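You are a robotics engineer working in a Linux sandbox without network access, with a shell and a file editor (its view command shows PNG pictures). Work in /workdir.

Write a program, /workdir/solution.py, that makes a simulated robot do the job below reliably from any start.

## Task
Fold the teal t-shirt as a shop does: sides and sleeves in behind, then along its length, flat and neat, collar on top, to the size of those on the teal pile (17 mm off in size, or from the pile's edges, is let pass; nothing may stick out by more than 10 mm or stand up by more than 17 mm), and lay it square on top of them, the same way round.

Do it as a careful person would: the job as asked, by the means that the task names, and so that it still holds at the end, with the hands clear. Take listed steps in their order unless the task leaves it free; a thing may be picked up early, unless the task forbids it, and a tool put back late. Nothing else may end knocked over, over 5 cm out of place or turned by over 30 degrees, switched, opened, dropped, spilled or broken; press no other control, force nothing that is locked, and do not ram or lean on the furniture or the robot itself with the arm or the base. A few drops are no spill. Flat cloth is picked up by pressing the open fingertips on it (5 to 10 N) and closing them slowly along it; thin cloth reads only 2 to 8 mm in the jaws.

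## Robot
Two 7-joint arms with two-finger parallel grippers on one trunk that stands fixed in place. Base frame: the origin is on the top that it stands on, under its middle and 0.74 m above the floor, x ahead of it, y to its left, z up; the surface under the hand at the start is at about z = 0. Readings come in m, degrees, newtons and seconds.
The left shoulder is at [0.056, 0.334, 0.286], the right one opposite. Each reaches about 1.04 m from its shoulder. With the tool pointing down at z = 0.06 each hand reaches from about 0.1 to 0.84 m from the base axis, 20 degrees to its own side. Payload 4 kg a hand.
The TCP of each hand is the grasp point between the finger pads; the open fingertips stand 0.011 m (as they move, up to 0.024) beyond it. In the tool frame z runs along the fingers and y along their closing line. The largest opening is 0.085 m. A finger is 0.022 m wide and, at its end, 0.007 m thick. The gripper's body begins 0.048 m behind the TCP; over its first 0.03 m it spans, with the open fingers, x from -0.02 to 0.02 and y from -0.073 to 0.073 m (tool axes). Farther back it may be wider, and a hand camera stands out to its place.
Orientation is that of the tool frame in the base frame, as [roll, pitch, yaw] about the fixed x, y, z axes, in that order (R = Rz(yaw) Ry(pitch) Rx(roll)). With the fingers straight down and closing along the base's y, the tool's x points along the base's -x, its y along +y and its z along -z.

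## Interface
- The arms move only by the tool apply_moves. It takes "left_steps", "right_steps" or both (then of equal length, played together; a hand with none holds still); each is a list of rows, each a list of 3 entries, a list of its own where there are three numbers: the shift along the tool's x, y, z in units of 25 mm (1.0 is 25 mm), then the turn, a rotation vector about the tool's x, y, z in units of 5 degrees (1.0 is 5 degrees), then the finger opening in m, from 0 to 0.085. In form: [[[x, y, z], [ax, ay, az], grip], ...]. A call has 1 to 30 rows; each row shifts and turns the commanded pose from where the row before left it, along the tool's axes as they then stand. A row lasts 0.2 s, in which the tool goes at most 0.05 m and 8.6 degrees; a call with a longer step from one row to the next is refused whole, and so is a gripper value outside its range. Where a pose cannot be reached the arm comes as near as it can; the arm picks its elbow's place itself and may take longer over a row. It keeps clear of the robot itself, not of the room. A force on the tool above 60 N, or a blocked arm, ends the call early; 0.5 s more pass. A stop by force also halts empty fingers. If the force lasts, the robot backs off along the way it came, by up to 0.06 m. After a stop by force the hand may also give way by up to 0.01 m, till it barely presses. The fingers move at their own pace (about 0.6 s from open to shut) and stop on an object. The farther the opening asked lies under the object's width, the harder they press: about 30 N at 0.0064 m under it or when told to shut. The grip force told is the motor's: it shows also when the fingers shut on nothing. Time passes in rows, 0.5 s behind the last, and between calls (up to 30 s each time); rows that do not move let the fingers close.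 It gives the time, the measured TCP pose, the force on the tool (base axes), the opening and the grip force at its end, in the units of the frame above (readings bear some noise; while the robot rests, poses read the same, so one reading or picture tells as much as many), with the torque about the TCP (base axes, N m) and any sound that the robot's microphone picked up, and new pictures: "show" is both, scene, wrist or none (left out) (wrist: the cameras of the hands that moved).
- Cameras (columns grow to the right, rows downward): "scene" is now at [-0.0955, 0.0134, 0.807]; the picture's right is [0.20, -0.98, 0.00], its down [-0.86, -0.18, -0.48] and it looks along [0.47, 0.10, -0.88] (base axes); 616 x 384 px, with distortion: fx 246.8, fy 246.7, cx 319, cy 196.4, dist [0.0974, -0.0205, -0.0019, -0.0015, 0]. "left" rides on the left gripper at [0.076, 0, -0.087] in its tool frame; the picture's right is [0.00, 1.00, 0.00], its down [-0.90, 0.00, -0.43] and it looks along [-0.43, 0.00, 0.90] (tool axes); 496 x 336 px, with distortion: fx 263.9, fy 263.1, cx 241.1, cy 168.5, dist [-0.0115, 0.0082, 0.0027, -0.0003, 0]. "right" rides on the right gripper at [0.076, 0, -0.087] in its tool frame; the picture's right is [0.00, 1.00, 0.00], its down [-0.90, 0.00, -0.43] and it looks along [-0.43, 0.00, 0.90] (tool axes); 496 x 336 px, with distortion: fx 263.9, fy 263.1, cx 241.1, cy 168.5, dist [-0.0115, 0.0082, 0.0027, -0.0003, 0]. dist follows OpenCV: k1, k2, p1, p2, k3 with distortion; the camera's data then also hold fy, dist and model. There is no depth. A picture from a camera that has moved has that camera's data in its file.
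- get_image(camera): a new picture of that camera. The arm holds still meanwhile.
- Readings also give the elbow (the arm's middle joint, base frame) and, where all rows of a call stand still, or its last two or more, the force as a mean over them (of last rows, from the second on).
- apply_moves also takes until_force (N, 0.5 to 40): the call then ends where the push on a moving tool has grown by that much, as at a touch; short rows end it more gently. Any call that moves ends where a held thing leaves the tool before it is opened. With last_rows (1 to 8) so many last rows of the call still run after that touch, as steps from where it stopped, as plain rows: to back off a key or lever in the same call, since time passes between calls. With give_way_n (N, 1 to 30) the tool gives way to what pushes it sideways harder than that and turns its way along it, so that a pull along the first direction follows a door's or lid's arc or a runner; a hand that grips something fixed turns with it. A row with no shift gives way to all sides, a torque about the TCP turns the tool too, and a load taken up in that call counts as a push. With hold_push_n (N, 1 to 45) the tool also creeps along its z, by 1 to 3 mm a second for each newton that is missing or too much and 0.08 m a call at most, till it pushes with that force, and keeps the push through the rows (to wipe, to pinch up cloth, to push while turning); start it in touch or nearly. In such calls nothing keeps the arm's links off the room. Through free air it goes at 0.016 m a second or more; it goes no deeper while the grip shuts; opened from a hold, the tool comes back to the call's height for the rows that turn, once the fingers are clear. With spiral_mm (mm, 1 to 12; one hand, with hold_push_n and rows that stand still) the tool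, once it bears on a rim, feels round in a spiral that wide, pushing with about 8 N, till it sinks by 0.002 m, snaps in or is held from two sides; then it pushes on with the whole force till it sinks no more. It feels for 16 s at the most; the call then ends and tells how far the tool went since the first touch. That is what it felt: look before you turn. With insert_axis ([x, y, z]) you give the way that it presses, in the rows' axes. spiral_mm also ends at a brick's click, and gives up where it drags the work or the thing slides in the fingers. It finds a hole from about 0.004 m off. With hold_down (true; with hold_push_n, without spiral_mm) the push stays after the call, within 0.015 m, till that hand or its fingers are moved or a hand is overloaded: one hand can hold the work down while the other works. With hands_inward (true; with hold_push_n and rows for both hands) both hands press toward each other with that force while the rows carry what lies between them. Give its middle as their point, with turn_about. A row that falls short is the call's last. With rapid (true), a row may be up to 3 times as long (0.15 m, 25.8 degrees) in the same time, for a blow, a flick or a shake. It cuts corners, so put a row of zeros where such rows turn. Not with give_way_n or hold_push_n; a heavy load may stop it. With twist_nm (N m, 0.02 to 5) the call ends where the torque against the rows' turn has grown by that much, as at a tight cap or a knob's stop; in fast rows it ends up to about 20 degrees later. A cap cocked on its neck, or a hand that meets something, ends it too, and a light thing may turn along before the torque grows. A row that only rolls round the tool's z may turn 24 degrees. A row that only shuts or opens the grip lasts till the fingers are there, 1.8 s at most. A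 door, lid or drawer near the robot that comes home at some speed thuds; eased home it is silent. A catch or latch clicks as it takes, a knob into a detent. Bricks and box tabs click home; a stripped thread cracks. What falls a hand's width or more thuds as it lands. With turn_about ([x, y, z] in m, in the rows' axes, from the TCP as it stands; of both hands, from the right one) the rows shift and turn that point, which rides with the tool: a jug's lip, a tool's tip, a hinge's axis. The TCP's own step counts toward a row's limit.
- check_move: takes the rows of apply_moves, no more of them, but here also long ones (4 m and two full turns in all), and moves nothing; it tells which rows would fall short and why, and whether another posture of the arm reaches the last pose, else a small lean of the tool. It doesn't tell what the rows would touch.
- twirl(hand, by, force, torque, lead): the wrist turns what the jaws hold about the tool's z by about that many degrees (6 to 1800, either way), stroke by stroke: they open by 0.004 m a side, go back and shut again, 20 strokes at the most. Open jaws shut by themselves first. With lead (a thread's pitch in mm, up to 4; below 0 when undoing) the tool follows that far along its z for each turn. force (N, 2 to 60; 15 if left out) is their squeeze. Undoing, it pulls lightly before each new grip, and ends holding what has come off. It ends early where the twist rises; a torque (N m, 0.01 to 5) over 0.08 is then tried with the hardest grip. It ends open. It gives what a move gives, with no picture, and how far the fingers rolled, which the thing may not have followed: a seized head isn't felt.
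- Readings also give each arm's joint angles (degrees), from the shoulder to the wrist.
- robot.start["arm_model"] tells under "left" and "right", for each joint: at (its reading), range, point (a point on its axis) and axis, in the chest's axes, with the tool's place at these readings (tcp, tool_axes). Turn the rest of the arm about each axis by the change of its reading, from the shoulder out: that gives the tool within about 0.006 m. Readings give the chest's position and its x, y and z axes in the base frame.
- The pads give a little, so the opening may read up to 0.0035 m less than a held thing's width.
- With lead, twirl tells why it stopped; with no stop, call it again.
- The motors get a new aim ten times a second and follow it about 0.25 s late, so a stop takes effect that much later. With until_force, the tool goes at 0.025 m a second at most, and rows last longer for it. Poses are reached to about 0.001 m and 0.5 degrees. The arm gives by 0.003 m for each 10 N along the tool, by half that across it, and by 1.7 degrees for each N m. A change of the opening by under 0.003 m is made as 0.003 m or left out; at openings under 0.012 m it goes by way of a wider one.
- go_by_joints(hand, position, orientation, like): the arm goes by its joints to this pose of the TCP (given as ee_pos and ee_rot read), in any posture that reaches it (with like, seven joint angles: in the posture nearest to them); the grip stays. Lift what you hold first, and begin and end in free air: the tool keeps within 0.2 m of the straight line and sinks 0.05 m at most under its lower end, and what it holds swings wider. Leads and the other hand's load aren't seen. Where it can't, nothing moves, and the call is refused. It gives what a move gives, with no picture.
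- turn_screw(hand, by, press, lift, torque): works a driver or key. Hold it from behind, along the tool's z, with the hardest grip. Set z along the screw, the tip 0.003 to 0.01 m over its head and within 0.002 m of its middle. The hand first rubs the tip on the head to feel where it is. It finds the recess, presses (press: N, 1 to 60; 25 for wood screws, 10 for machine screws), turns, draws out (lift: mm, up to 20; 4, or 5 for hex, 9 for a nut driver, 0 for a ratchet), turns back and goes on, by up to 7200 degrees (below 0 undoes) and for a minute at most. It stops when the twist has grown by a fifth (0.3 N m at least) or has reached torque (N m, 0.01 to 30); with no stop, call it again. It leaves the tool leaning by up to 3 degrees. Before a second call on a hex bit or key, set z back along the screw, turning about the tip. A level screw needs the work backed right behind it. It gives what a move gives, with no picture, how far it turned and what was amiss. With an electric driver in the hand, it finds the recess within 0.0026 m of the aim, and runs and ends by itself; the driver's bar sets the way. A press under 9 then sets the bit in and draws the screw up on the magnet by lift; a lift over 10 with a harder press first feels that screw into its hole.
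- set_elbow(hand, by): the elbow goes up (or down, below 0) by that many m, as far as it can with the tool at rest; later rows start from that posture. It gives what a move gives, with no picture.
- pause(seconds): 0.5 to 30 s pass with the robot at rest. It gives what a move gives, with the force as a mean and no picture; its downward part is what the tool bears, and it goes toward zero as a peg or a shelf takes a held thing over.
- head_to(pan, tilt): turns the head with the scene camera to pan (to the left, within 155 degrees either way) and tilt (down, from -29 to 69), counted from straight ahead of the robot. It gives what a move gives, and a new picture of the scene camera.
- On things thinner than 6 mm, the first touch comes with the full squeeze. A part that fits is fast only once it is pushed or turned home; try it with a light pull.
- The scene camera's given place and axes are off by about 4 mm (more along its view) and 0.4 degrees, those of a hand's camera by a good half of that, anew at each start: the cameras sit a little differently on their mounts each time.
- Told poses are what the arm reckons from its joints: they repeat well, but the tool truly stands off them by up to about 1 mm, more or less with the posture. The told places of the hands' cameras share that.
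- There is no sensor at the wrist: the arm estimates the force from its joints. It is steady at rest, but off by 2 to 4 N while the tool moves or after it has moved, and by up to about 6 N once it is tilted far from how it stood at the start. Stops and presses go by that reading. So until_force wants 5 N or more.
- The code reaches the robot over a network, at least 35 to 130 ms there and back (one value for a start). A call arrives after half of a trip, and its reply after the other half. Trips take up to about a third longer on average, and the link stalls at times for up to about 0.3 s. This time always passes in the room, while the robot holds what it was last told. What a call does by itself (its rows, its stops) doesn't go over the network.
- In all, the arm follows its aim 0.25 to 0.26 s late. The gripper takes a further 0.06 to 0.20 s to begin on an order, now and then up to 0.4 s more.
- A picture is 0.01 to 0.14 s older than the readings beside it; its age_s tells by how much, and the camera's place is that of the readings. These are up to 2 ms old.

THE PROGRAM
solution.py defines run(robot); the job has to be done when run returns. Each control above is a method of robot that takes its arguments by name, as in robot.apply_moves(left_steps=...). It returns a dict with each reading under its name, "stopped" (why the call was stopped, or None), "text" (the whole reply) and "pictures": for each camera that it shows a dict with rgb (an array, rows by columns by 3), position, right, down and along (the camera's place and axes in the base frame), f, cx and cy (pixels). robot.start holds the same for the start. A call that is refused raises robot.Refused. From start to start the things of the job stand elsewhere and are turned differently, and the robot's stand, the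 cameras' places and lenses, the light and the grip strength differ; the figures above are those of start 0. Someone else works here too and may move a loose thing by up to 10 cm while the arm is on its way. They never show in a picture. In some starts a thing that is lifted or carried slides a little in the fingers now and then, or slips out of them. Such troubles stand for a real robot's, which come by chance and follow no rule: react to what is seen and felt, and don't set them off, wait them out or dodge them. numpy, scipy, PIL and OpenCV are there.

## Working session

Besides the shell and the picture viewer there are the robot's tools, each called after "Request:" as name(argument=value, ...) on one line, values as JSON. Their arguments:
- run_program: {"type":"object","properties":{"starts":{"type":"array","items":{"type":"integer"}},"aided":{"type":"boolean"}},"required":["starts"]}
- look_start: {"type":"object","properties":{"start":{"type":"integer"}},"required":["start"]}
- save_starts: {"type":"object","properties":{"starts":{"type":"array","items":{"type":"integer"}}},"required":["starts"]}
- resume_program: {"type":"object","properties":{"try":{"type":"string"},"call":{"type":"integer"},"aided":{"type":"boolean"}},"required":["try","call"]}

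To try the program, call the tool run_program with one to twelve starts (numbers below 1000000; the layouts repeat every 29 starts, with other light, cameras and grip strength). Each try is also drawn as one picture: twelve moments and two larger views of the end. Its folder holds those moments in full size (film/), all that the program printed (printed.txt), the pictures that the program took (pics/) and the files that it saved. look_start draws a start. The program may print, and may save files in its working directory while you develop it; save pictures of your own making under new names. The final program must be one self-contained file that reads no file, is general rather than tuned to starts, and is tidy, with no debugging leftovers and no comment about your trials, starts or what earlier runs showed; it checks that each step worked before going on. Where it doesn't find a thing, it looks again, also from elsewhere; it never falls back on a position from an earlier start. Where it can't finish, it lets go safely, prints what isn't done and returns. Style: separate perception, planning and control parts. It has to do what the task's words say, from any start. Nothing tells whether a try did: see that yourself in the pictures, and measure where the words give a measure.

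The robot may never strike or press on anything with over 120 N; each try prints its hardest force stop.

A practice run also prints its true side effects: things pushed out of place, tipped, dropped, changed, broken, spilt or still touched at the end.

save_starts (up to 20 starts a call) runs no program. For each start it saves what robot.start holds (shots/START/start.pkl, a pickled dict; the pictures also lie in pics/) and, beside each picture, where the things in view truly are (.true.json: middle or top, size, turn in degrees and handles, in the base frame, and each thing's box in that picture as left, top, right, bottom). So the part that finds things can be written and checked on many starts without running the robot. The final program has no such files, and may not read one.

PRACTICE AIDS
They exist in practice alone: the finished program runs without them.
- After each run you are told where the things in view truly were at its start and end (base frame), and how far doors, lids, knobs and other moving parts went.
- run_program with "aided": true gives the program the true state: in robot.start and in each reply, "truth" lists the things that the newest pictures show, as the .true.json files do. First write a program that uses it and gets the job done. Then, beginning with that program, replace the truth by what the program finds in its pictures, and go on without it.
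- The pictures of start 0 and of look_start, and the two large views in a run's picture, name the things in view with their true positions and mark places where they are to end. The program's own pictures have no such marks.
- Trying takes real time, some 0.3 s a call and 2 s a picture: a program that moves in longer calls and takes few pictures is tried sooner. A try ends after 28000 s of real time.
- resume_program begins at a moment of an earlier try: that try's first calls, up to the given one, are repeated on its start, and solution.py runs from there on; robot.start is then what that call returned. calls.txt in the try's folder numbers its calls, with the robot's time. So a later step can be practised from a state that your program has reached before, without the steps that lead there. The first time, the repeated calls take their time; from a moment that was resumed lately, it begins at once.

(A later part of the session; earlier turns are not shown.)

Request:
run_program(starts=[107,212,240,206,267,222,258,203], aided=true)

```text
start 107: the program ran to its end; ended at 240 s after 109 calls; force stops 0; side effects: none; picture: runs/041_start107/film.png
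truly, at the start (base frame, m): teal t-shirt middle [0.469, 0.003, 0.002], its own corners (two of the hem, then the upper outer ends) [[0.699, -0.165, 0.002], [0.702, 0.168, 0.002], [0.356, 0.256, 0.003], [0.352, -0.249, 0.003]], the middle of its top edge [0.266, 0.004, 0.002], 100% lying open; dye lot cards box middle [0.615, 0.385, 0.03], turned -90.0 degrees; folded teal t-shirt middle [0.496, -0.412, 0.031], turned 85.0 degrees; folded teal t-shirt middle [0.486, -0.41, 0.01], turned 82.0 degrees; purple shade leaf middle [0.436, 0.495, 0.016], turned -91.0 degrees; orange shade leaf middle [0.362, 0.495, 0.016], turned -89.0 degrees; leaf rest middle [0.325, 0.495, 0.007], turned -90.0 degrees
truly, at the end (base frame, m): teal t-shirt middle [0.5, -0.412, 0.052], its own corners (two of the hem, then the upper outer ends) [[0.378, -0.475, 0.055], [0.386, -0.365, 0.053], [0.486, -0.387, 0.057], [0.469, -0.363, 0.056]], the middle of its top edge [0.396, -0.402, 0.048], 27% lying open; purple shade leaf middle [0.436, 0.495, 0.016], turned -91.0 degrees; orange shade leaf middle [0.362, 0.495, 0.016], turned -89.0 degrees; dye lot cards box middle [0.615, 0.385, 0.03], turned -90.0 degrees; folded teal t-shirt middle [0.497, -0.412, 0.031], turned 85.0 degrees; leaf rest middle [0.325, 0.495, 0.007], turned -90.0 degrees; blue shade leaf middle [0.288, 0.495, 0.016], turned -93.0 degrees; folded teal t-shirt middle [0.486, -0.41, 0.01], turned 82.0 degrees; yellow shade leaf middle [0.214, 0.495, 0.016], turned -88.0 degrees
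STACK s -128..113 t -96..96 disc 11 3 dh -0.0 | disc [503, -411] hd -4.9 col -137 len 238 L 91 90 85 85 R 97 99 93 92
  top 81 corners [(96, 83), (-107, 83), (-101, -87), (95, -83)]
STACK s -122..113 t -98..99 disc 17 6 dh 0.2 | disc [510, -409] hd -4.7 col -137 len 233 L 90 91 86 77 R 102 102 96 87
  top 71 corners [(100, 85), (-104, 83), (-101, -88), (102, -82)]
The shirt lies folded on the pile.

start 212: the program ran to its end; ended at 273 s after 120 calls; force stops 0; side effects: none; picture: runs/041_start212/film.png
truly, at the start (base frame, m): teal t-shirt middle [0.412, -0.117, 0.002], its own corners (two of the hem, then the upper outer ends) [[0.639, -0.289, 0.002], [0.648, 0.043, 0.002], [0.304, 0.138, 0.003], [0.291, -0.366, 0.003]], the middle of its top edge [0.209, -0.112, 0.002], 100% lying open; folded teal t-shirt middle [0.57, -0.489, 0.031], turned 94.0 degrees; folded teal t-shirt middle [0.558, -0.496, 0.01], turned 92.0 degrees; dye lot cards box middle [0.615, 0.285, 0.03], turned -90.0 degrees; purple shade leaf middle [0.436, 0.395, 0.016], turned -91.0 degrees
truly, at the end (base frame, m): teal t-shirt middle [0.581, -0.493, 0.054], its own corners (two of the hem, then the upper outer ends) [[0.494, -0.556, 0.048], [0.509, -0.464, 0.055], [0.537, -0.517, 0.048], [0.525, -0.468, 0.062]], the middle of its top edge [0.466, -0.503, 0.043], 28% lying open; purple shade leaf middle [0.436, 0.395, 0.016], turned -91.0 degrees; orange shade leaf middle [0.362, 0.395, 0.016], turned -89.0 degrees; leaf rest middle [0.325, 0.395, 0.007], turned -90.0 degrees; blue shade leaf middle [0.288, 0.395, 0.016], turned -93.0 degrees; folded teal t-shirt middle [0.571, -0.489, 0.031], turned 94.0 degrees; dye lot cards box middle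 [0.615, 0.285, 0.03], turned -90.0 degrees; folded teal t-shirt middle [0.558, -0.496, 0.01], turned 92.0 degrees; yellow shade leaf middle [0.214, 0.395, 0.016], turned -88.0 degrees; back cover middle [0.41, 0.63, 0.036], turned -90.0 degrees; leaflet middle [0.609, 0.63, 0.133], turned -90.0 degrees; cover rest middle [0.41, 0.63, 0.007], turned -90.0 degrees; binding jig middle [0.305, 0.63, 0.032], turned -90.0 degrees
STACK s -117..109 t -109..90 disc 3 -2 dh 2.4 | disc [578, -493] hd 6.6 col -118 len 223 L 92 91 83 72 R 103 99 94 83
  top 81 corners [(100, -84), (86, 88), (-101, 86), (-92, -106)]
STACK s -119..117 t -108..92 disc 7 1 dh 2.2 | disc [582, -489] hd 6.4 col -124 len 231 L 90 92 86 77 R 106 103 99 89
  top 72 corners [(103, -88), (98, 87), (-109, 83), (-87, -102)]
STACK s -119..118 t -98..93 disc 7 2 dh -0.4 | disc [582, -489] hd 3.7 col -126 len 234 L 87 90 87 78 R 95 99 98 95
  top 74 corners [(103, -88), (98, 87), (-104, 89), (-96, -92)]
The shirt lies folded on the pile.

start 240: the program ran to its end; ended at 277 s after 129 calls; force stops 0; side effects: none; picture: runs/041_start240/film.png
truly, at the start (base frame, m): teal t-shirt middle [0.422, 0.1, 0.002], its own corners (two of the hem, then the upper outer ends) [[0.65, -0.071, 0.002], [0.657, 0.262, 0.002], [0.313, 0.355, 0.003], [0.302, -0.15, 0.003]], the middle of its top edge [0.219, 0.104, 0.002], 100% lying open; dye lot cards box middle [0.565, 0.485, 0.03], turned -90.0 degrees; folded teal t-shirt middle [0.501, -0.24, 0.031], turned 101.0 degrees; folded teal t-shirt middle [0.49, -0.252, 0.01], turned 98.0 degrees; purple shade leaf middle [0.386, 0.595, 0.016], turned -91.0 degrees; orange shade leaf middle [0.312, 0.595, 0.016], turned -89.0 degrees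; leaf rest middle [0.275, 0.595, 0.007], turned -90.0 degrees; blue shade leaf middle [0.238, 0.595, 0.016], turned -93.0 degrees
truly, at the end (base frame, m): teal t-shirt middle [0.512, -0.238, 0.053], its own corners (two of the hem, then the upper outer ends) [[0.425, -0.293, 0.045], [0.439, -0.209, 0.057], [0.461, -0.242, 0.048], [0.454, -0.236, 0.053]], the middle of its top edge [0.401, -0.261, 0.043], 29% lying open; folded teal t-shirt middle [0.503, -0.242, 0.031], turned 103.0 degrees; dye lot cards box middle [0.565, 0.485, 0.03], turned -90.0 degrees; folded teal t-shirt middle [0.491, -0.253, 0.01], turned 99.0 degrees; purple shade leaf middle [0.386, 0.595, 0.016], turned -91.0 degrees; orange shade leaf middle [0.312, 0.595, 0.016], turned -89.0 degrees; leaf rest middle [0.275, 0.595, 0.007], turned -90.0 degrees; blue shade leaf middle [0.238, 0.595, 0.016], turned -93.0 degrees; yellow shade leaf middle [0.164, 0.595, 0.016], turned -88.0 degrees
STACK s -114..111 t -102..101 disc 3 2 dh 0.2 | disc [507, -238] hd 11.6 col -117 len 224 L 97 95 89 80 R 102 99 93 80
  top 84 corners [(93, -85), (100, 90), (-96, 98), (-105, -89)]
STACK s -113..117 t -100..106 disc 9 6 dh -0.8 | disc [513, -234] hd 10.5 col -122 len 228 L 97 98 90 81 R 106 103 97 85
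  top 72 corners [(99, -87), (106, 90), (-92, 105), (-94, -97)]
STACK s -112..119 t -106..95 disc 11 2 dh 2.8 | disc [515, -237] hd 14.1 col -121 len 227 L 96 92 89 80 R 104 102 97 84
  top 74 corners [(104, -87), (104, 91), (-91, 96), (-89, -103)]
STACK s -111..119 t -100..95 disc 11 2 dh 1.9 | disc [515, -236] hd 13.2 col -122 len 227 L 95 92 90 80 R 100 100 96 85
  top 74 corners [(104, -87), (104, 91), (-91, 96), (-100, -85)]
The shirt lies folded on the pile.

start 206: the program ran to its end; ended at 254 s after 117 calls; force stops 0; side effects: none; picture: runs/041_start206/film.png
truly, at the start (base frame, m): teal t-shirt middle [0.398, -0.01, 0.002], its own corners (two of the hem, then the upper outer ends) [[0.619, -0.19, 0.002], [0.639, 0.143, 0.002], [0.298, 0.249, 0.003], [0.268, -0.255, 0.003]], the middle of its top edge [0.195, 0.002, 0.002], 100% lying open; folded teal t-shirt middle [0.511, -0.411, 0.031], turned 90.0 degrees; folded teal t-shirt middle [0.501, -0.413, 0.01], turned 87.0 degrees; dye lot cards box middle [0.565, 0.385, 0.03], turned -90.0 degrees
truly, at the end (base frame, m): teal t-shirt middle [0.527, -0.412, 0.053], its own corners (two of the hem, then the upper outer ends) [[0.435, -0.468, 0.049], [0.451, -0.379, 0.047], [0.475, -0.455, 0.053], [0.475, -0.386, 0.06]], the middle of its top edge [0.415, -0.411, 0.043], 28% lying open; dye lot cards box middle [0.565, 0.385, 0.03], turned -90.0 degrees; purple shade leaf middle [0.386, 0.495, 0.016], turned -91.0 degrees; folded teal t-shirt middle [0.512, -0.411, 0.031], turned 90.0 degrees; orange shade leaf middle [0.312, 0.495, 0.016], turned -89.0 degrees; folded teal t-shirt middle [0.501, -0.413, 0.01], turned 87.0 degrees; leaf rest middle [0.275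, 0.495, 0.007], turned -90.0 degrees; blue shade leaf middle [0.238, 0.495, 0.016], turned -93.0 degrees; yellow shade leaf middle [0.164, 0.495, 0.016], turned -88.0 degrees
STACK s -110..115 t -103..101 disc 6 8 dh 0.3 | disc [524, -407] hd 0.5 col -115 len 222 L 91 85 79 70 R 110 106 97 83
  top 82 corners [(100, -79), (97, 86), (-101, 91), (-92, -87)]
STACK s -108..124 t -104..102 disc 15 7 dh 0.5 | disc [534, -407] hd 0.7 col -122 len 229 L 95 89 82 74 R 111 108 100 85
  top 72 corners [(105, -81), (106, 88), (-95, 102), (-77, -101)]
STACK s -109..124 t -99..102 disc 15 8 dh -0.8 | disc [534, -407] hd -0.6 col -124 len 230 L 93 88 83 76 R 105 107 99 90
  top 72 corners [(105, -81), (106, 88), (-95, 102), (-93, -85)]
The shirt lies folded on the pile.

start 267: the program ran to its end; ended at 262 s after 121 calls; force stops 0; side effects: none; picture: runs/041_start267/film.png
truly, at the start (base frame, m): teal t-shirt middle [0.384, 0.017, 0.002], its own corners (two of the hem, then the upper outer ends) [[0.615, -0.15, 0.002], [0.616, 0.183, 0.002], [0.27, 0.269, 0.003], [0.269, -0.235, 0.003]], the middle of its top edge [0.181, 0.017, 0.002], 100% lying open; folded teal t-shirt middle [0.383, -0.374, 0.031], turned 94.0 degrees; folded teal t-shirt middle [0.371, -0.38, 0.01], turned 91.0 degrees; dye lot cards box middle [0.565, 0.385, 0.03], turned -90.0 degrees; purple shade leaf middle [0.386, 0.495, 0.016], turned -91.0 degrees; orange shade leaf middle [0.312, 0.495, 0.016], turned -89.0 degrees; leaf rest middle [0.275, 0.495, 0.007], turned -90.0 degrees; blue shade leaf middle [0.238, 0.495, 0.016], turned -93.0 degrees
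truly, at the end (base frame, m): teal t-shirt middle [0.398, -0.373, 0.053], its own corners (two of the hem, then the upper outer ends) [[0.306, -0.425, 0.045], [0.304, -0.348, 0.051], [0.349, -0.406, 0.047], [0.337, -0.362, 0.053]], the middle of its top edge [0.281, -0.375, 0.043], 29% lying open; dye lot cards box middle [0.565, 0.385, 0.03], turned -90.0 degrees; purple shade leaf middle [0.386, 0.495, 0.016], turned -91.0 degrees; folded teal t-shirt middle [0.384, -0.374, 0.031], turned 93.0 degrees; orange shade leaf middle [0.312, 0.495, 0.016], turned -89.0 degrees; folded teal t-shirt middle [0.371, -0.38, 0.01], turned 91.0 degrees; leaf rest middle [0.275, 0.495, 0.007], turned -90.0 degrees; blue shade leaf middle [0.238, 0.495, 0.016], turned -93.0 degrees; yellow shade leaf middle [0.164, 0.495, 0.016], turned -88.0 degrees
STACK s -111..110 t -105..102 disc 9 11 dh -0.1 | disc [399, -366] hd 3.7 col -119 len 219 L 91 84 78 R 116 109 101
  top 88 corners [(96, -77), (99, 88), (-95, 108), (-96, -87)]
STACK s -107..121 t -107..105 disc 16 8 dh 0.4 | disc [406, -368] hd 4.3 col -123 len 226 L 97 91 84 68 R 114 110 101 82
  top 72 corners [(103, -80), (106, 85), (-94, 107), (-81, -108)]
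STACK s -109..121 t -99..95 disc 16 8 dh 0.5 | disc [407, -368] hd 4.4 col -125 len 227 L 87 87 84 71 R 105 103 101 84
  top 73 corners [(103, -80), (105, 87), (-107, 88), (-93, -89)]
The shirt lies folded on the pile.

start 222: the program ran to its end; ended at 247 s after 115 calls; force stops 0; side effects: none; picture: runs/041_start222/film.png
truly, at the start (base frame, m): teal t-shirt middle [0.332, 0.0, 0.002], its own corners (two of the hem, then the upper outer ends) [[0.57, -0.158, 0.002], [0.557, 0.175, 0.002], [0.208, 0.247, 0.003], [0.227, -0.257, 0.003]], the middle of its top edge [0.129, -0.008, 0.002], 100% lying open; dye lot cards box middle [0.565, 0.385, 0.03], turned -90.0 degrees; folded teal t-shirt middle [0.363, -0.4, 0.031], turned 92.0 degrees; purple shade leaf middle [0.386, 0.495, 0.016], turned -91.0 degrees; folded teal t-shirt middle [0.352, -0.405, 0.01], turned 90.0 degrees; orange shade leaf middle [0.312, 0.495, 0.016], turned -89.0 degrees; leaf rest middle [0.275, 0.495, 0.007], turned -90.0 degrees; blue shade leaf middle [0.238, 0.495, 0.016], turned -93.0 degrees
truly, at the end (base frame, m): teal t-shirt middle [0.365, -0.399, 0.052], its own corners (two of the hem, then the upper outer ends) [[0.264, -0.464, 0.046], [0.254, -0.335, 0.046], [0.321, -0.415, 0.046], [0.315, -0.359, 0.054]], the middle of its top edge [0.252, -0.411, 0.043], 28% lying open; dye lot cards box middle [0.565, 0.385, 0.03], turned -90.0 degrees; purple shade leaf middle [0.386, 0.495, 0.016], turned -91.0 degrees; folded teal t-shirt middle [0.363, -0.4, 0.031], turned 92.0 degrees; orange shade leaf middle [0.312, 0.495, 0.016], turned -89.0 degrees; folded teal t-shirt middle [0.352, -0.405, 0.01], turned 90.0 degrees; leaf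 rest middle [0.275, 0.495, 0.007], turned -90.0 degrees; blue shade leaf middle [0.238, 0.495, 0.016], turned -93.0 degrees; yellow shade leaf middle [0.164, 0.495, 0.016], turned -88.0 degrees
STACK s -121..112 t -104..99 disc 2 -1 dh 1.2 | disc [366, -402] hd 3.7 col -122 len 230 L 98 98 88 77 R 101 94 87 73
  top 87 corners [(91, -77), (91, 86), (-110, 82), (-101, -95)]
STACK s -121..112 t -103..100 disc 7 2 dh 1.7 | disc [371, -399] hd 4.2 col -126 len 230 L 98 98 88 76 R 103 97 91 75
  top 73 corners [(97, -78), (92, 91), (-105, 90), (-90, -100)]
STACK s -121..112 t -96..100 disc 7 2 dh 0.2 | disc [371, -399] hd 2.7 col -127 len 231 L 96 97 89 77 R 98 96 90 76
  top 73 corners [(97, -78), (92, 91), (-105, 90), (-99, -91)]
The shirt lies folded on the pile.

start 258: the program ran to its end; ended at 258 s after 115 calls; force stops 0; side effects: none; picture: runs/041_start258/film.png
truly, at the start (base frame, m): teal t-shirt middle [0.329, -0.019, 0.002], its own corners (two of the hem, then the upper outer ends) [[0.568, -0.175, 0.002], [0.553, 0.158, 0.002], [0.203, 0.228, 0.003], [0.226, -0.277, 0.003]], the middle of its top edge [0.126, -0.028, 0.002], 100% lying open; dye lot cards box middle [0.565, 0.385, 0.03], turned -90.0 degrees; folded teal t-shirt middle [0.504, -0.401, 0.031], turned 91.0 degrees; folded teal t-shirt middle [0.494, -0.405, 0.01], turned 89.0 degrees; purple shade leaf middle [0.386, 0.495, 0.016], turned -91.0 degrees; orange shade leaf middle [0.312, 0.495, 0.016], turned -89.0 degrees
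truly, at the end (base frame, m): teal t-shirt middle [0.509, -0.399, 0.054], its own corners (two of the hem, then the upper outer ends) [[0.415, -0.464, 0.043], [0.435, -0.359, 0.05], [0.48, -0.397, 0.057], [0.47, -0.394, 0.059]], the middle of its top edge [0.393, -0.413, 0.044], 28% lying open; dye lot cards box middle [0.565, 0.385, 0.03], turned -90.0 degrees; purple shade leaf middle [0.386, 0.495, 0.016], turned -91.0 degrees; folded teal t-shirt middle [0.505, -0.401, 0.031], turned 91.0 degrees; orange shade leaf middle [0.312, 0.495, 0.016], turned -89.0 degrees; folded teal t-shirt middle [0.494, -0.405, 0.01], turned 89.0 degrees; leaf rest middle [0.275, 0.495, 0.007], turned -90.0 degrees; blue shade leaf middle [0.238, 0.495, 0.016], turned -93.0 degrees
STACK s -116..112 t -94..99 disc -2 -3 dh -2.6 | disc [505, -401] hd -0.8 col -115 len 227 L 98 96 87 76 R 94 90 83 68
  top 89 corners [(94, -83), (91, 69), (-100, 94), (-102, -95)]
STACK s -118..116 t -95..102 disc 0 -3 dh -2.9 | disc [507, -402] hd -1.1 col -121 len 234 L 101 100 90 83 R 94 90 84 77
  top 77 corners [(102, -83), (102, 70), (-100, 97), (-104, -97)]
STACK s -117..116 t -95..98 disc 0 -4 dh -2.5 | disc [507, -402] hd -0.7 col -119 len 232 L 97 99 90 79 R 94 90 84 75
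  top 77 corners [(102, -84), (102, 70), (-100, 96), (-104, -97)]
The shirt lies folded on the pile.

start 203: the program ran to its end; ended at 291 s after 131 calls; force stops 0; side effects: none; picture: runs/041_start203/film.png
truly, at the start (base frame, m): teal t-shirt middle [0.376, 0.048, 0.002], its own corners (two of the hem, then the upper outer ends) [[0.608, -0.117, 0.002], [0.607, 0.216, 0.002], [0.26, 0.299, 0.003], [0.262, -0.205, 0.003]], the middle of its top edge [0.173, 0.047, 0.002], 100% lying open; folded teal t-shirt middle [0.528, -0.328, 0.031], turned 85.0 degrees; folded teal t-shirt middle [0.518, -0.327, 0.01], turned 83.0 degrees; dye lot cards box middle [0.615, 0.435, 0.03], turned -90.0 degrees
truly, at the end (base frame, m): teal t-shirt middle [0.537, -0.327, 0.053], its own corners (two of the hem, then the upper outer ends) [[0.446, -0.359, 0.058], [0.447, -0.261, 0.045], [0.518, -0.324, 0.057], [0.483, -0.293, 0.063]], the middle of its top edge [0.425, -0.312, 0.043], 28% lying open; folded teal t-shirt middle [0.529, -0.328, 0.031], turned 85.0 degrees; dye lot cards box middle [0.615, 0.435, 0.03], turned -90.0 degrees; purple shade leaf middle [0.436, 0.545, 0.016], turned -91.0 degrees; folded teal t-shirt middle [0.518, -0.327, 0.01], turned 83.0 degrees; orange shade leaf middle [0.362, 0.545, 0.016], turned -89.0 degrees; leaf rest middle [0.325, 0.545, 0.007], turned -90.0 degrees; blue shade leaf middle [0.288, 0.545, 0.016], turned -93.0 degrees; yellow shade leaf middle [0.214, 0.545, 0.016], turned -88.0 degrees
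STACK s -119..113 t -97..112 disc 5 0 dh -3.9 | disc [533, -328] hd -8.2 col -119 len 227 L 106 98 91 74 R 101 97 89 81
  top 84 corners [(100, 73), (-88, 100), (-107, -84), (100, -91)]
STACK s -115..120 t -98..115 disc 12 5 dh -4.2 | disc [541, -324] hd -8.4 col -127 len 234 L 104 100 90 75 R 106 103 94 89
  top 73 corners [(106, 77), (-87, 106), (-98, -90), (104, -86)]
STACK s -116..119 t -98..107 disc 11 4 dh -2.6 | disc [540, -325] hd -6.8 col -126 len 232 L 99 96 89 73 R 104 102 93 88
  top 74 corners [(105, 77), (-93, 90), (-98, -90), (104, -86)]
STACK s -116..120 t -98..103 disc 12 4 dh -1.9 | disc [540, -324] hd -6.1 col -126 len 232 L 95 95 89 72 R 103 101 94 87
  top 75 corners [(105, 77), (-87, 97), (-98, -90), (105, -86)]
The shirt lies folded on the pile.
```

```bash
cd /workdir && cat build.sh && wc -l src/*.py && cat src/a_head.py src/b_perception.py
```

```text
#!/bin/bash
# build.sh [extra.py] : dev build ; build.sh final : tidy build
cd /workdir
cat src/a_head.py src/b_perception.py src/c_planning.py src/d_control.py src/e_job.py > solution.py
if [ "$1" != final ]; then cat dev/hooks.py >> solution.py; [ -n "$1" ] && cat "$1" >> solution.py; fi
python3 -c "import ast;ast.parse(open('/workdir/solution.py').read())" && wc -l solution.py
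   54 src/a_head.py
  285 src/b_perception.py
  239 src/c_planning.py
  138 src/d_control.py
  252 src/e_job.py
  968 total
"""Fold the teal t-shirt as a shop does and lay it on the teal pile.

The shirt stays face up throughout. Each fold is draped: both hands pinch the
fold line, lift it till the part beyond hangs free, and lay it back so that
this part ends up underneath. The lengthwise fold is draped straight onto the
pile.
"""
from collections import namedtuple
from contextlib import suppress

import cv2
import numpy as np
from scipy import ndimage
from scipy.spatial.transform import Rotation

HANDS = ("left", "right")
SIDE_OF = {"left": 1, "right": -1}
HAND_ON = {1: "left", -1: "right"}
TOLERANCE = 0.017                         # m that the size or an edge may be off
UP = np.array([0.0, 0.0, 1.0])


class Failure(Exception):
    """A step did not work; the text says what is wrong."""


class Setback(Failure):
    """A step did not work, but can be tried again."""


def unit(vector):
    return vector / np.linalg.norm(vector)


def turn(axis, degrees):
    return Rotation.from_rotvec(np.radians(degrees) * unit(axis)).as_matrix()


class Frame:
    """Level axes on a shirt: s runs from the collar to the hem, t to the left."""

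    def __init__(self, origin, heading):
        self.origin = np.array([origin[0], origin[1], 0.0])
        self.heading = heading
        self.along, self.across = turn(UP, heading).T[:2]

    def point(self, s, t, z=0.0):
        return self.origin + s * self.along + t * self.across + z * UP

    def coordinates(self, points):
        offset = np.asarray(points)[..., :2] - self.origin[:2]
        return offset @ self.along[:2], offset @ self.across[:2]


# --------------------------------------------------------------------------
# Perception
# --------------------------------------------------------------------------

CELL = 0.001                              # m per cell of a top view
VIEW_X, VIEW_Y = (-0.05, 0.95), (-0.75, 0.75)
TEAL_RATIO = 0.47                         # log of teal's green or blue over its red
TEAL_LEVEL = 0.16
FOLDED_AREA = (0.012, 0.062)              # m^2 that a folded shirt covers
SEARCH = 0.12                             # m around its old place that a thing is sought

Patch = namedtuple("Patch", "outline hidden area centre disc lettering")


def project(picture, points):
    """Pixel columns and rows of base-frame points; far outside where unseen."""
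    offset = points - np.asarray(picture["position"], np.float32)
    depth = offset @ np.asarray(picture["along"], np.float32)
    safe = np.maximum(depth, 0.01)
    x = offset @ np.asarray(picture["right"], np.float32) / safe
    y = offset @ np.asarray(picture["down"], np.float32) / safe
    k1, k2, p1, p2, k3 = (float(k) for k in picture.get("dist", [0] * 5))
    r2 = np.minimum(x * x + y * y, 4.0)
    gain = 1 + r2 * (k1 + r2 * (k2 + r2 * k3))
    column = picture["f"] * (x * gain + 2 * p1 * x * y + p2 * (r2 + 2 * x * x))
    row = picture.get("fy", picture["f"]) * (
        y * gain + p1 * (r2 + 2 * y * y) + 2 * p2 * x * y)
    unseen = (depth <= 0.01) | (r2 > 3.2)
    return (np.where(unseen, -1e4, column + picture["cx"]).astype(np.float32),
            np.where(unseen, -1e4, row + picture["cy"]).astype(np.float32))


def cells_to_base(cells):
    return np.asarray(cells, float) * CELL + (VIEW_X[0], VIEW_Y[0])


def base_to_cells(points):
    return (points[..., :2] - (VIEW_X[0], VIEW_Y[0])) / CELL


def round_kernel(diameter):
    size = int(diameter / CELL) | 1
    return cv2.getStructuringElement(cv2.MORPH_ELLIPSE, (size, size))


def finger_mask(picture):
    """Pixels of a hand camera that its own open fingers may cover."""
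    rows, columns = np.indices(picture["rgb"].shape[:2])
    x = (columns - picture["cx"]) / picture["f"]
    y = (rows - picture["cy"]) / picture["f"]
    return (np.abs(x) > 0.30) & (y > 0.10)


def teal_tint(rgb):
    red, green, blue = np.moveaxis(rgb, 2, 0)
    return (np.minimum(green, blue) - red) / (np.maximum(green, blue) + 10)


def colour_gains(rgb):
    """Gains that make the table grey: it is the common bright colour with teal beside it."""
    pixels = cv2.blur(np.asarray(rgb, np.float32), (3, 3)).reshape(-1, 3) + 1
    brightness = pixels.mean(axis=1)
    pixels = pixels[brightness > 0.5 * np.percentile(brightness, 90)]
    step = 0.02
    bins = np.arange(-0.61, 1.0, step)
    counts = np.histogram2d(*np.log(pixels[:, 1:] / pixels[:, :1]).T, bins=(bins, bins))[0]
    counts = ndimage.gaussian_filter(counts, 1.5)
    teal_beside = ndimage.shift(ndimage.maximum_filter(counts, 5), -TEAL_RATIO / step, order=1)
    score = counts * (teal_beside + 0.02 * counts.max())
    green, blue = bins[list(np.unravel_index(score.argmax(), score.shape))] + step / 2
    gains = np.exp([0.0, -green, -blue])
    return (gains / gains.mean()).astype(np.float32)


class Cameras:
    """Takes pictures, freed of the colour cast that each camera's first picture shows."""

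    def __init__(self, robot):
        self.robot = robot
        self.gains = {name: colour_gains(picture["rgb"])
                      for name, picture in robot.start["pictures"].items()}

    def _picture(self, reply, name):
        picture = reply["pictures"][name]
        return {**picture, "rgb": picture["rgb"] * self.gains[name]}

    def from_hand(self, hand, level):
        return TopView(self._picture(self.robot.get_image(camera=hand), hand), level)

    def from_head(self, pan_tilt=None):
        """The view of the scene camera with the head turned so, or as it was at first."""
        reply = self.robot.start
        if pan_tilt is not None:
            reply = self.robot.head_to(pan=pan_tilt[0], tilt=pan_tilt[1])
        return TopView(self._picture(reply, "scene"), 0.01, on_hand=False)


def print_area(layer, frame, margin):
    """The part of a top view's layer that holds a folded shirt's print, in the shirt's axes."""
    s, t = np.meshgrid(np.arange(-0.03 - margin, 0.13 + margin, 2 * CELL),
                       np.arange(-0.11 - margin, 0.11 + margin, 2 * CELL), indexing="ij")
    cells = base_to_cells(frame.point(s[..., None], t[..., None])).astype(np.float32)
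    return cv2.remap(layer, cells[..., 1], cells[..., 0], cv2.INTER_LINEAR)


class TopView:
    """A picture redrawn on the level plane at a given height, sorted by colour."""

    def __init__(self, picture, height, on_hand=True):
        x, y = np.meshgrid(np.arange(*VIEW_X, CELL, dtype=np.float32),
                           np.arange(*VIEW_Y, CELL, dtype=np.float32), indexing="ij")
        columns, rows = project(picture, np.dstack([x, y, np.full_like(x, height)]))
        rgb = cv2.GaussianBlur(np.asarray(picture["rgb"], np.float32), (0, 0), 0.6)
        clear = np.ones(rgb.shape[:2], np.uint8)
        if on_hand:
            clear[finger_mask(picture)] = 0
        self.seen = cv2.remap(clear, columns, rows, cv2.INTER_NEAREST) > 0
        self.rgb = cv2.remap(rgb, columns, rows, cv2.INTER_LINEAR)
        self.tint = teal_tint(self.rgb)
        self.teal = self.tint > TEAL_LEVEL

    def patches(self):
        """Teal things, largest first; things that merely touch are kept apart."""
        printed = ndimage.binary_fill_holes(self.teal).astype(np.uint8)
        cloth = cv2.morphologyEx(printed, cv2.MORPH_OPEN, round_kernel(0.005))
        cores, count = ndimage.label(cv2.erode(cloth, round_kernel(0.06)))
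        if count == 0:
            return []
        distance, nearest = ndimage.distance_transform_edt(cores == 0, return_indices=True)
        owner = cores[tuple(nearest)] * (cloth > 0) * (distance < 0.08 / CELL)
        found = [self._describe(owner == label) for label in range(1, count + 1)]
        return sorted(found, key=lambda patch: -patch.area)

    def contradiction(self, earlier, about):
        """Area near a point that shows cloth where there was none, or none where it was."""
        band = round_kernel(0.028)
        cloth_allowed = cv2.dilate((earlier.teal | ~earlier.seen).astype(np.uint8), band) > 0
        cloth_due = cv2.erode(earlier.teal.astype(np.uint8), band) > 0
        green = self.rgb[..., 1]
        bare = ~self.teal & (green > 0.5 * np.median(green[self.seen]))
        wrong = self.seen & ((self.teal & ~cloth_allowed) | (bare & cloth_due))
        wrong = cv2.morphologyEx(wrong.astype(np.uint8), cv2.MORPH_OPEN, round_kernel(0.005))
        distances = np.linalg.norm(cells_to_base(np.argwhere(wrong)) - about[:2], axis=1)
        return (distances < 0.16).sum() * CELL ** 2

    def locate(self, earlier, frame):
        """Find again the print of a folded shirt that lay about a frame: (likeness, frame)."""
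        pattern = print_area(earlier.tint, frame, 0.0)
        evenly = np.full_like(pattern, 1 / pattern.size)
        teal = self.teal.astype(np.float32)
        matches = []
        for degrees in range(-30, 31, 2):
            turned = Frame(frame.origin, frame.heading + degrees)
            likeness = cv2.matchTemplate(print_area(self.tint, turned, SEARCH), pattern,
                                         cv2.TM_CCOEFF_NORMED)
            cloth_share = cv2.matchTemplate(print_area(teal, turned, SEARCH), evenly,
                                            cv2.TM_CCORR)
            likeness[cloth_share < 0.15] = 0
            s, t = np.multiply(np.unravel_index(likeness.argmax(), likeness.shape),
                               2 * CELL) - SEARCH
            matches.append((likeness.max(), Frame(turned.point(s, t), turned.heading)))
        return max(matches, key=lambda match: match[0])

    def _describe(self, mask):
        mask = ndimage.binary_fill_holes(
            cv2.morphologyEx(mask.astype(np.uint8), cv2.MORPH_CLOSE, round_kernel(0.03)))
        contours, _ = cv2.findContours(mask.astype(np.uint8), cv2.RETR_EXTERNAL,
                                       cv2.CHAIN_APPROX_NONE)
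        rim = max(contours, key=len)[:, 0, ::-1]
        well_seen = cv2.erode(self.seen.astype(np.uint8), round_kernel(0.007)) > 0
        in_sight = well_seen[tuple(rim.T)]
        disc = self._disc(mask)
        return Patch(outline=cells_to_base(rim[in_sight]),
                     hidden=cells_to_base(rim[~in_sight]),
                     area=mask.sum() * CELL ** 2,
                     centre=self._middle(mask),
                     disc=self._middle(disc),
                     lettering=self._middle(self._lettering(mask, disc)))

    def _disc(self, mask):
        """The disc printed on the chest: the widest island of another colour."""
        islands = cv2.morphologyEx((mask & ~self.teal).astype(np.uint8), cv2.MORPH_OPEN,
                                   round_kernel(0.04))
        labels, count = ndimage.label(islands)
        if count == 0:
            return None
        return labels == 1 + np.argmax(np.bincount(labels.ravel())[1:])

    def _lettering(self, mask, disc):
        """The white word that is printed next to the disc, on its hem side."""
        if disc is None:
            return None
        from_disc = cv2.distanceTransform((~disc).astype(np.uint8), cv2.DIST_L2, 3) * CELL
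        inner = cv2.erode(mask.astype(np.uint8), round_kernel(0.012)) > 0
        white = (inner & (from_disc > 0.009) & (from_disc < 0.075)
                 & (self.tint < 0.55 * np.median(self.tint[mask & self.teal])))
        return white if white.sum() * CELL ** 2 > 0.0002 else None

    @staticmethod
    def _middle(mask):
        return None if mask is None else cells_to_base(np.argwhere(mask).mean(axis=0))


def find_print(views, earlier, frame):
    """Where the best of several views shows a print that lay about a frame; or None."""
    likeness, found = max((view.locate(earlier, frame) for view in views),
                          key=lambda match: match[0])
    return found if likeness > 0.5 else None


def pick_patch(patches, folded, near=None):
    """The folded or the spread shirt among the patches, nearest to a place; or None."""
    low, high = FOLDED_AREA if folded else (FOLDED_AREA[1] * 0.9, np.inf)
    fitting = [patch for patch in patches if low < patch.area < high]
    if near is not None:
        fitting.sort(key=lambda patch: np.linalg.norm(patch.centre - near[:2]))
    return fitting[0] if fitting else None


def fit_line(x, y, tolerance=0.003):
    """Slope and offset of the straight line that most of the points follow."""
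    if len(x) < 20 or np.ptp(x) < 0.03:
        raise Failure("an edge of the shirt is out of sight")
    best = None
    for slope in np.arange(-0.3, 0.3, 0.01):
        offsets = np.sort(y - slope * x)
        support = np.searchsorted(offsets, offsets + 2 * tolerance) - np.arange(len(x))
        if best is None or support.max() > best[0]:
            best = support.max(), slope, offsets[support.argmax()] + tolerance
    near = np.abs(y - best[1] * x - best[2]) <= tolerance * 1.5
    return np.polyfit(x[near], y[near], 1)


class Shape:
    """Outline of a shirt, flat or folded, in axes through its printed disc."""

    def __init__(self, patch):
        if patch.disc is None or patch.lettering is None:
            raise Failure("the print on the shirt's front is not in sight")
        self.patch = patch
        way = patch.lettering - patch.disc
        self._set_frame(np.degrees(np.arctan2(way[1], way[0])))
        for _ in range(2):
            self._set_frame(self.frame.heading + self._heading_error())
        if (np.abs(self.frame.coordinates(patch.hidden)[1]) < 0.085).any():
            raise Failure("an end of the shirt is out of sight")

    def _set_frame(self, heading):
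        self.frame = Frame(self.patch.disc, heading)
        self.s, self.t = self.frame.coordinates(self.patch.outline)
        middle = np.abs(self.t) < 0.07
        if not (middle & (self.s < 0)).any() or not (middle & (self.s > 0)).any():
            raise Failure("an end of the shirt is out of sight")
        self.collar = np.percentile(self.s[middle & (self.s < 0)], 2)
        self.end = np.median(self.s[(np.abs(self.t) < 0.06) & (self.s > 0)])
        self.length = self.end - self.collar

    def _heading_error(self):
        full_length = self.length > 0.35
        start = self.collar + (0.22 if full_length else 0.04)
        slopes = [self.side_line(side, start, self.end - 0.025)[0] for side in (1, -1)]
        one_is_askew = full_length and np.ptp(slopes) > 0.12
        return np.degrees(np.arctan(min(slopes, key=abs) if one_is_askew else np.mean(slopes)))

    def side_line(self, side, start, stop):
        """The left (+1) or right (-1) edge between two values of s, as t(s)."""
        chosen = (side * self.t > 0.03) & (self.s > start) & (self.s < stop)
        return fit_line(self.s[chosen], self.t[chosen])

    def half_width(self, side, s, span=0.02):
        """How far the cloth reaches to one side about a value of s; nan if unseen."""
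        chosen = (side * self.t > 0.03) & (np.abs(self.s - s) < span)
        return np.percentile(side * self.t[chosen], 75) if chosen.sum() > 8 else np.nan

    def width(self, s, span=0.02):
        return self.half_width(1, s, span) + self.half_width(-1, s, span)

    def middle(self):
        """Axes through the middle of the outline."""
        s = (self.collar + self.end) / 2
        left, right = (self.half_width(side, s, self.length / 3) for side in (1, -1))
        t = np.nan_to_num((left - right) / 2)
        return Frame(self.frame.point(s, t), self.frame.heading)
```

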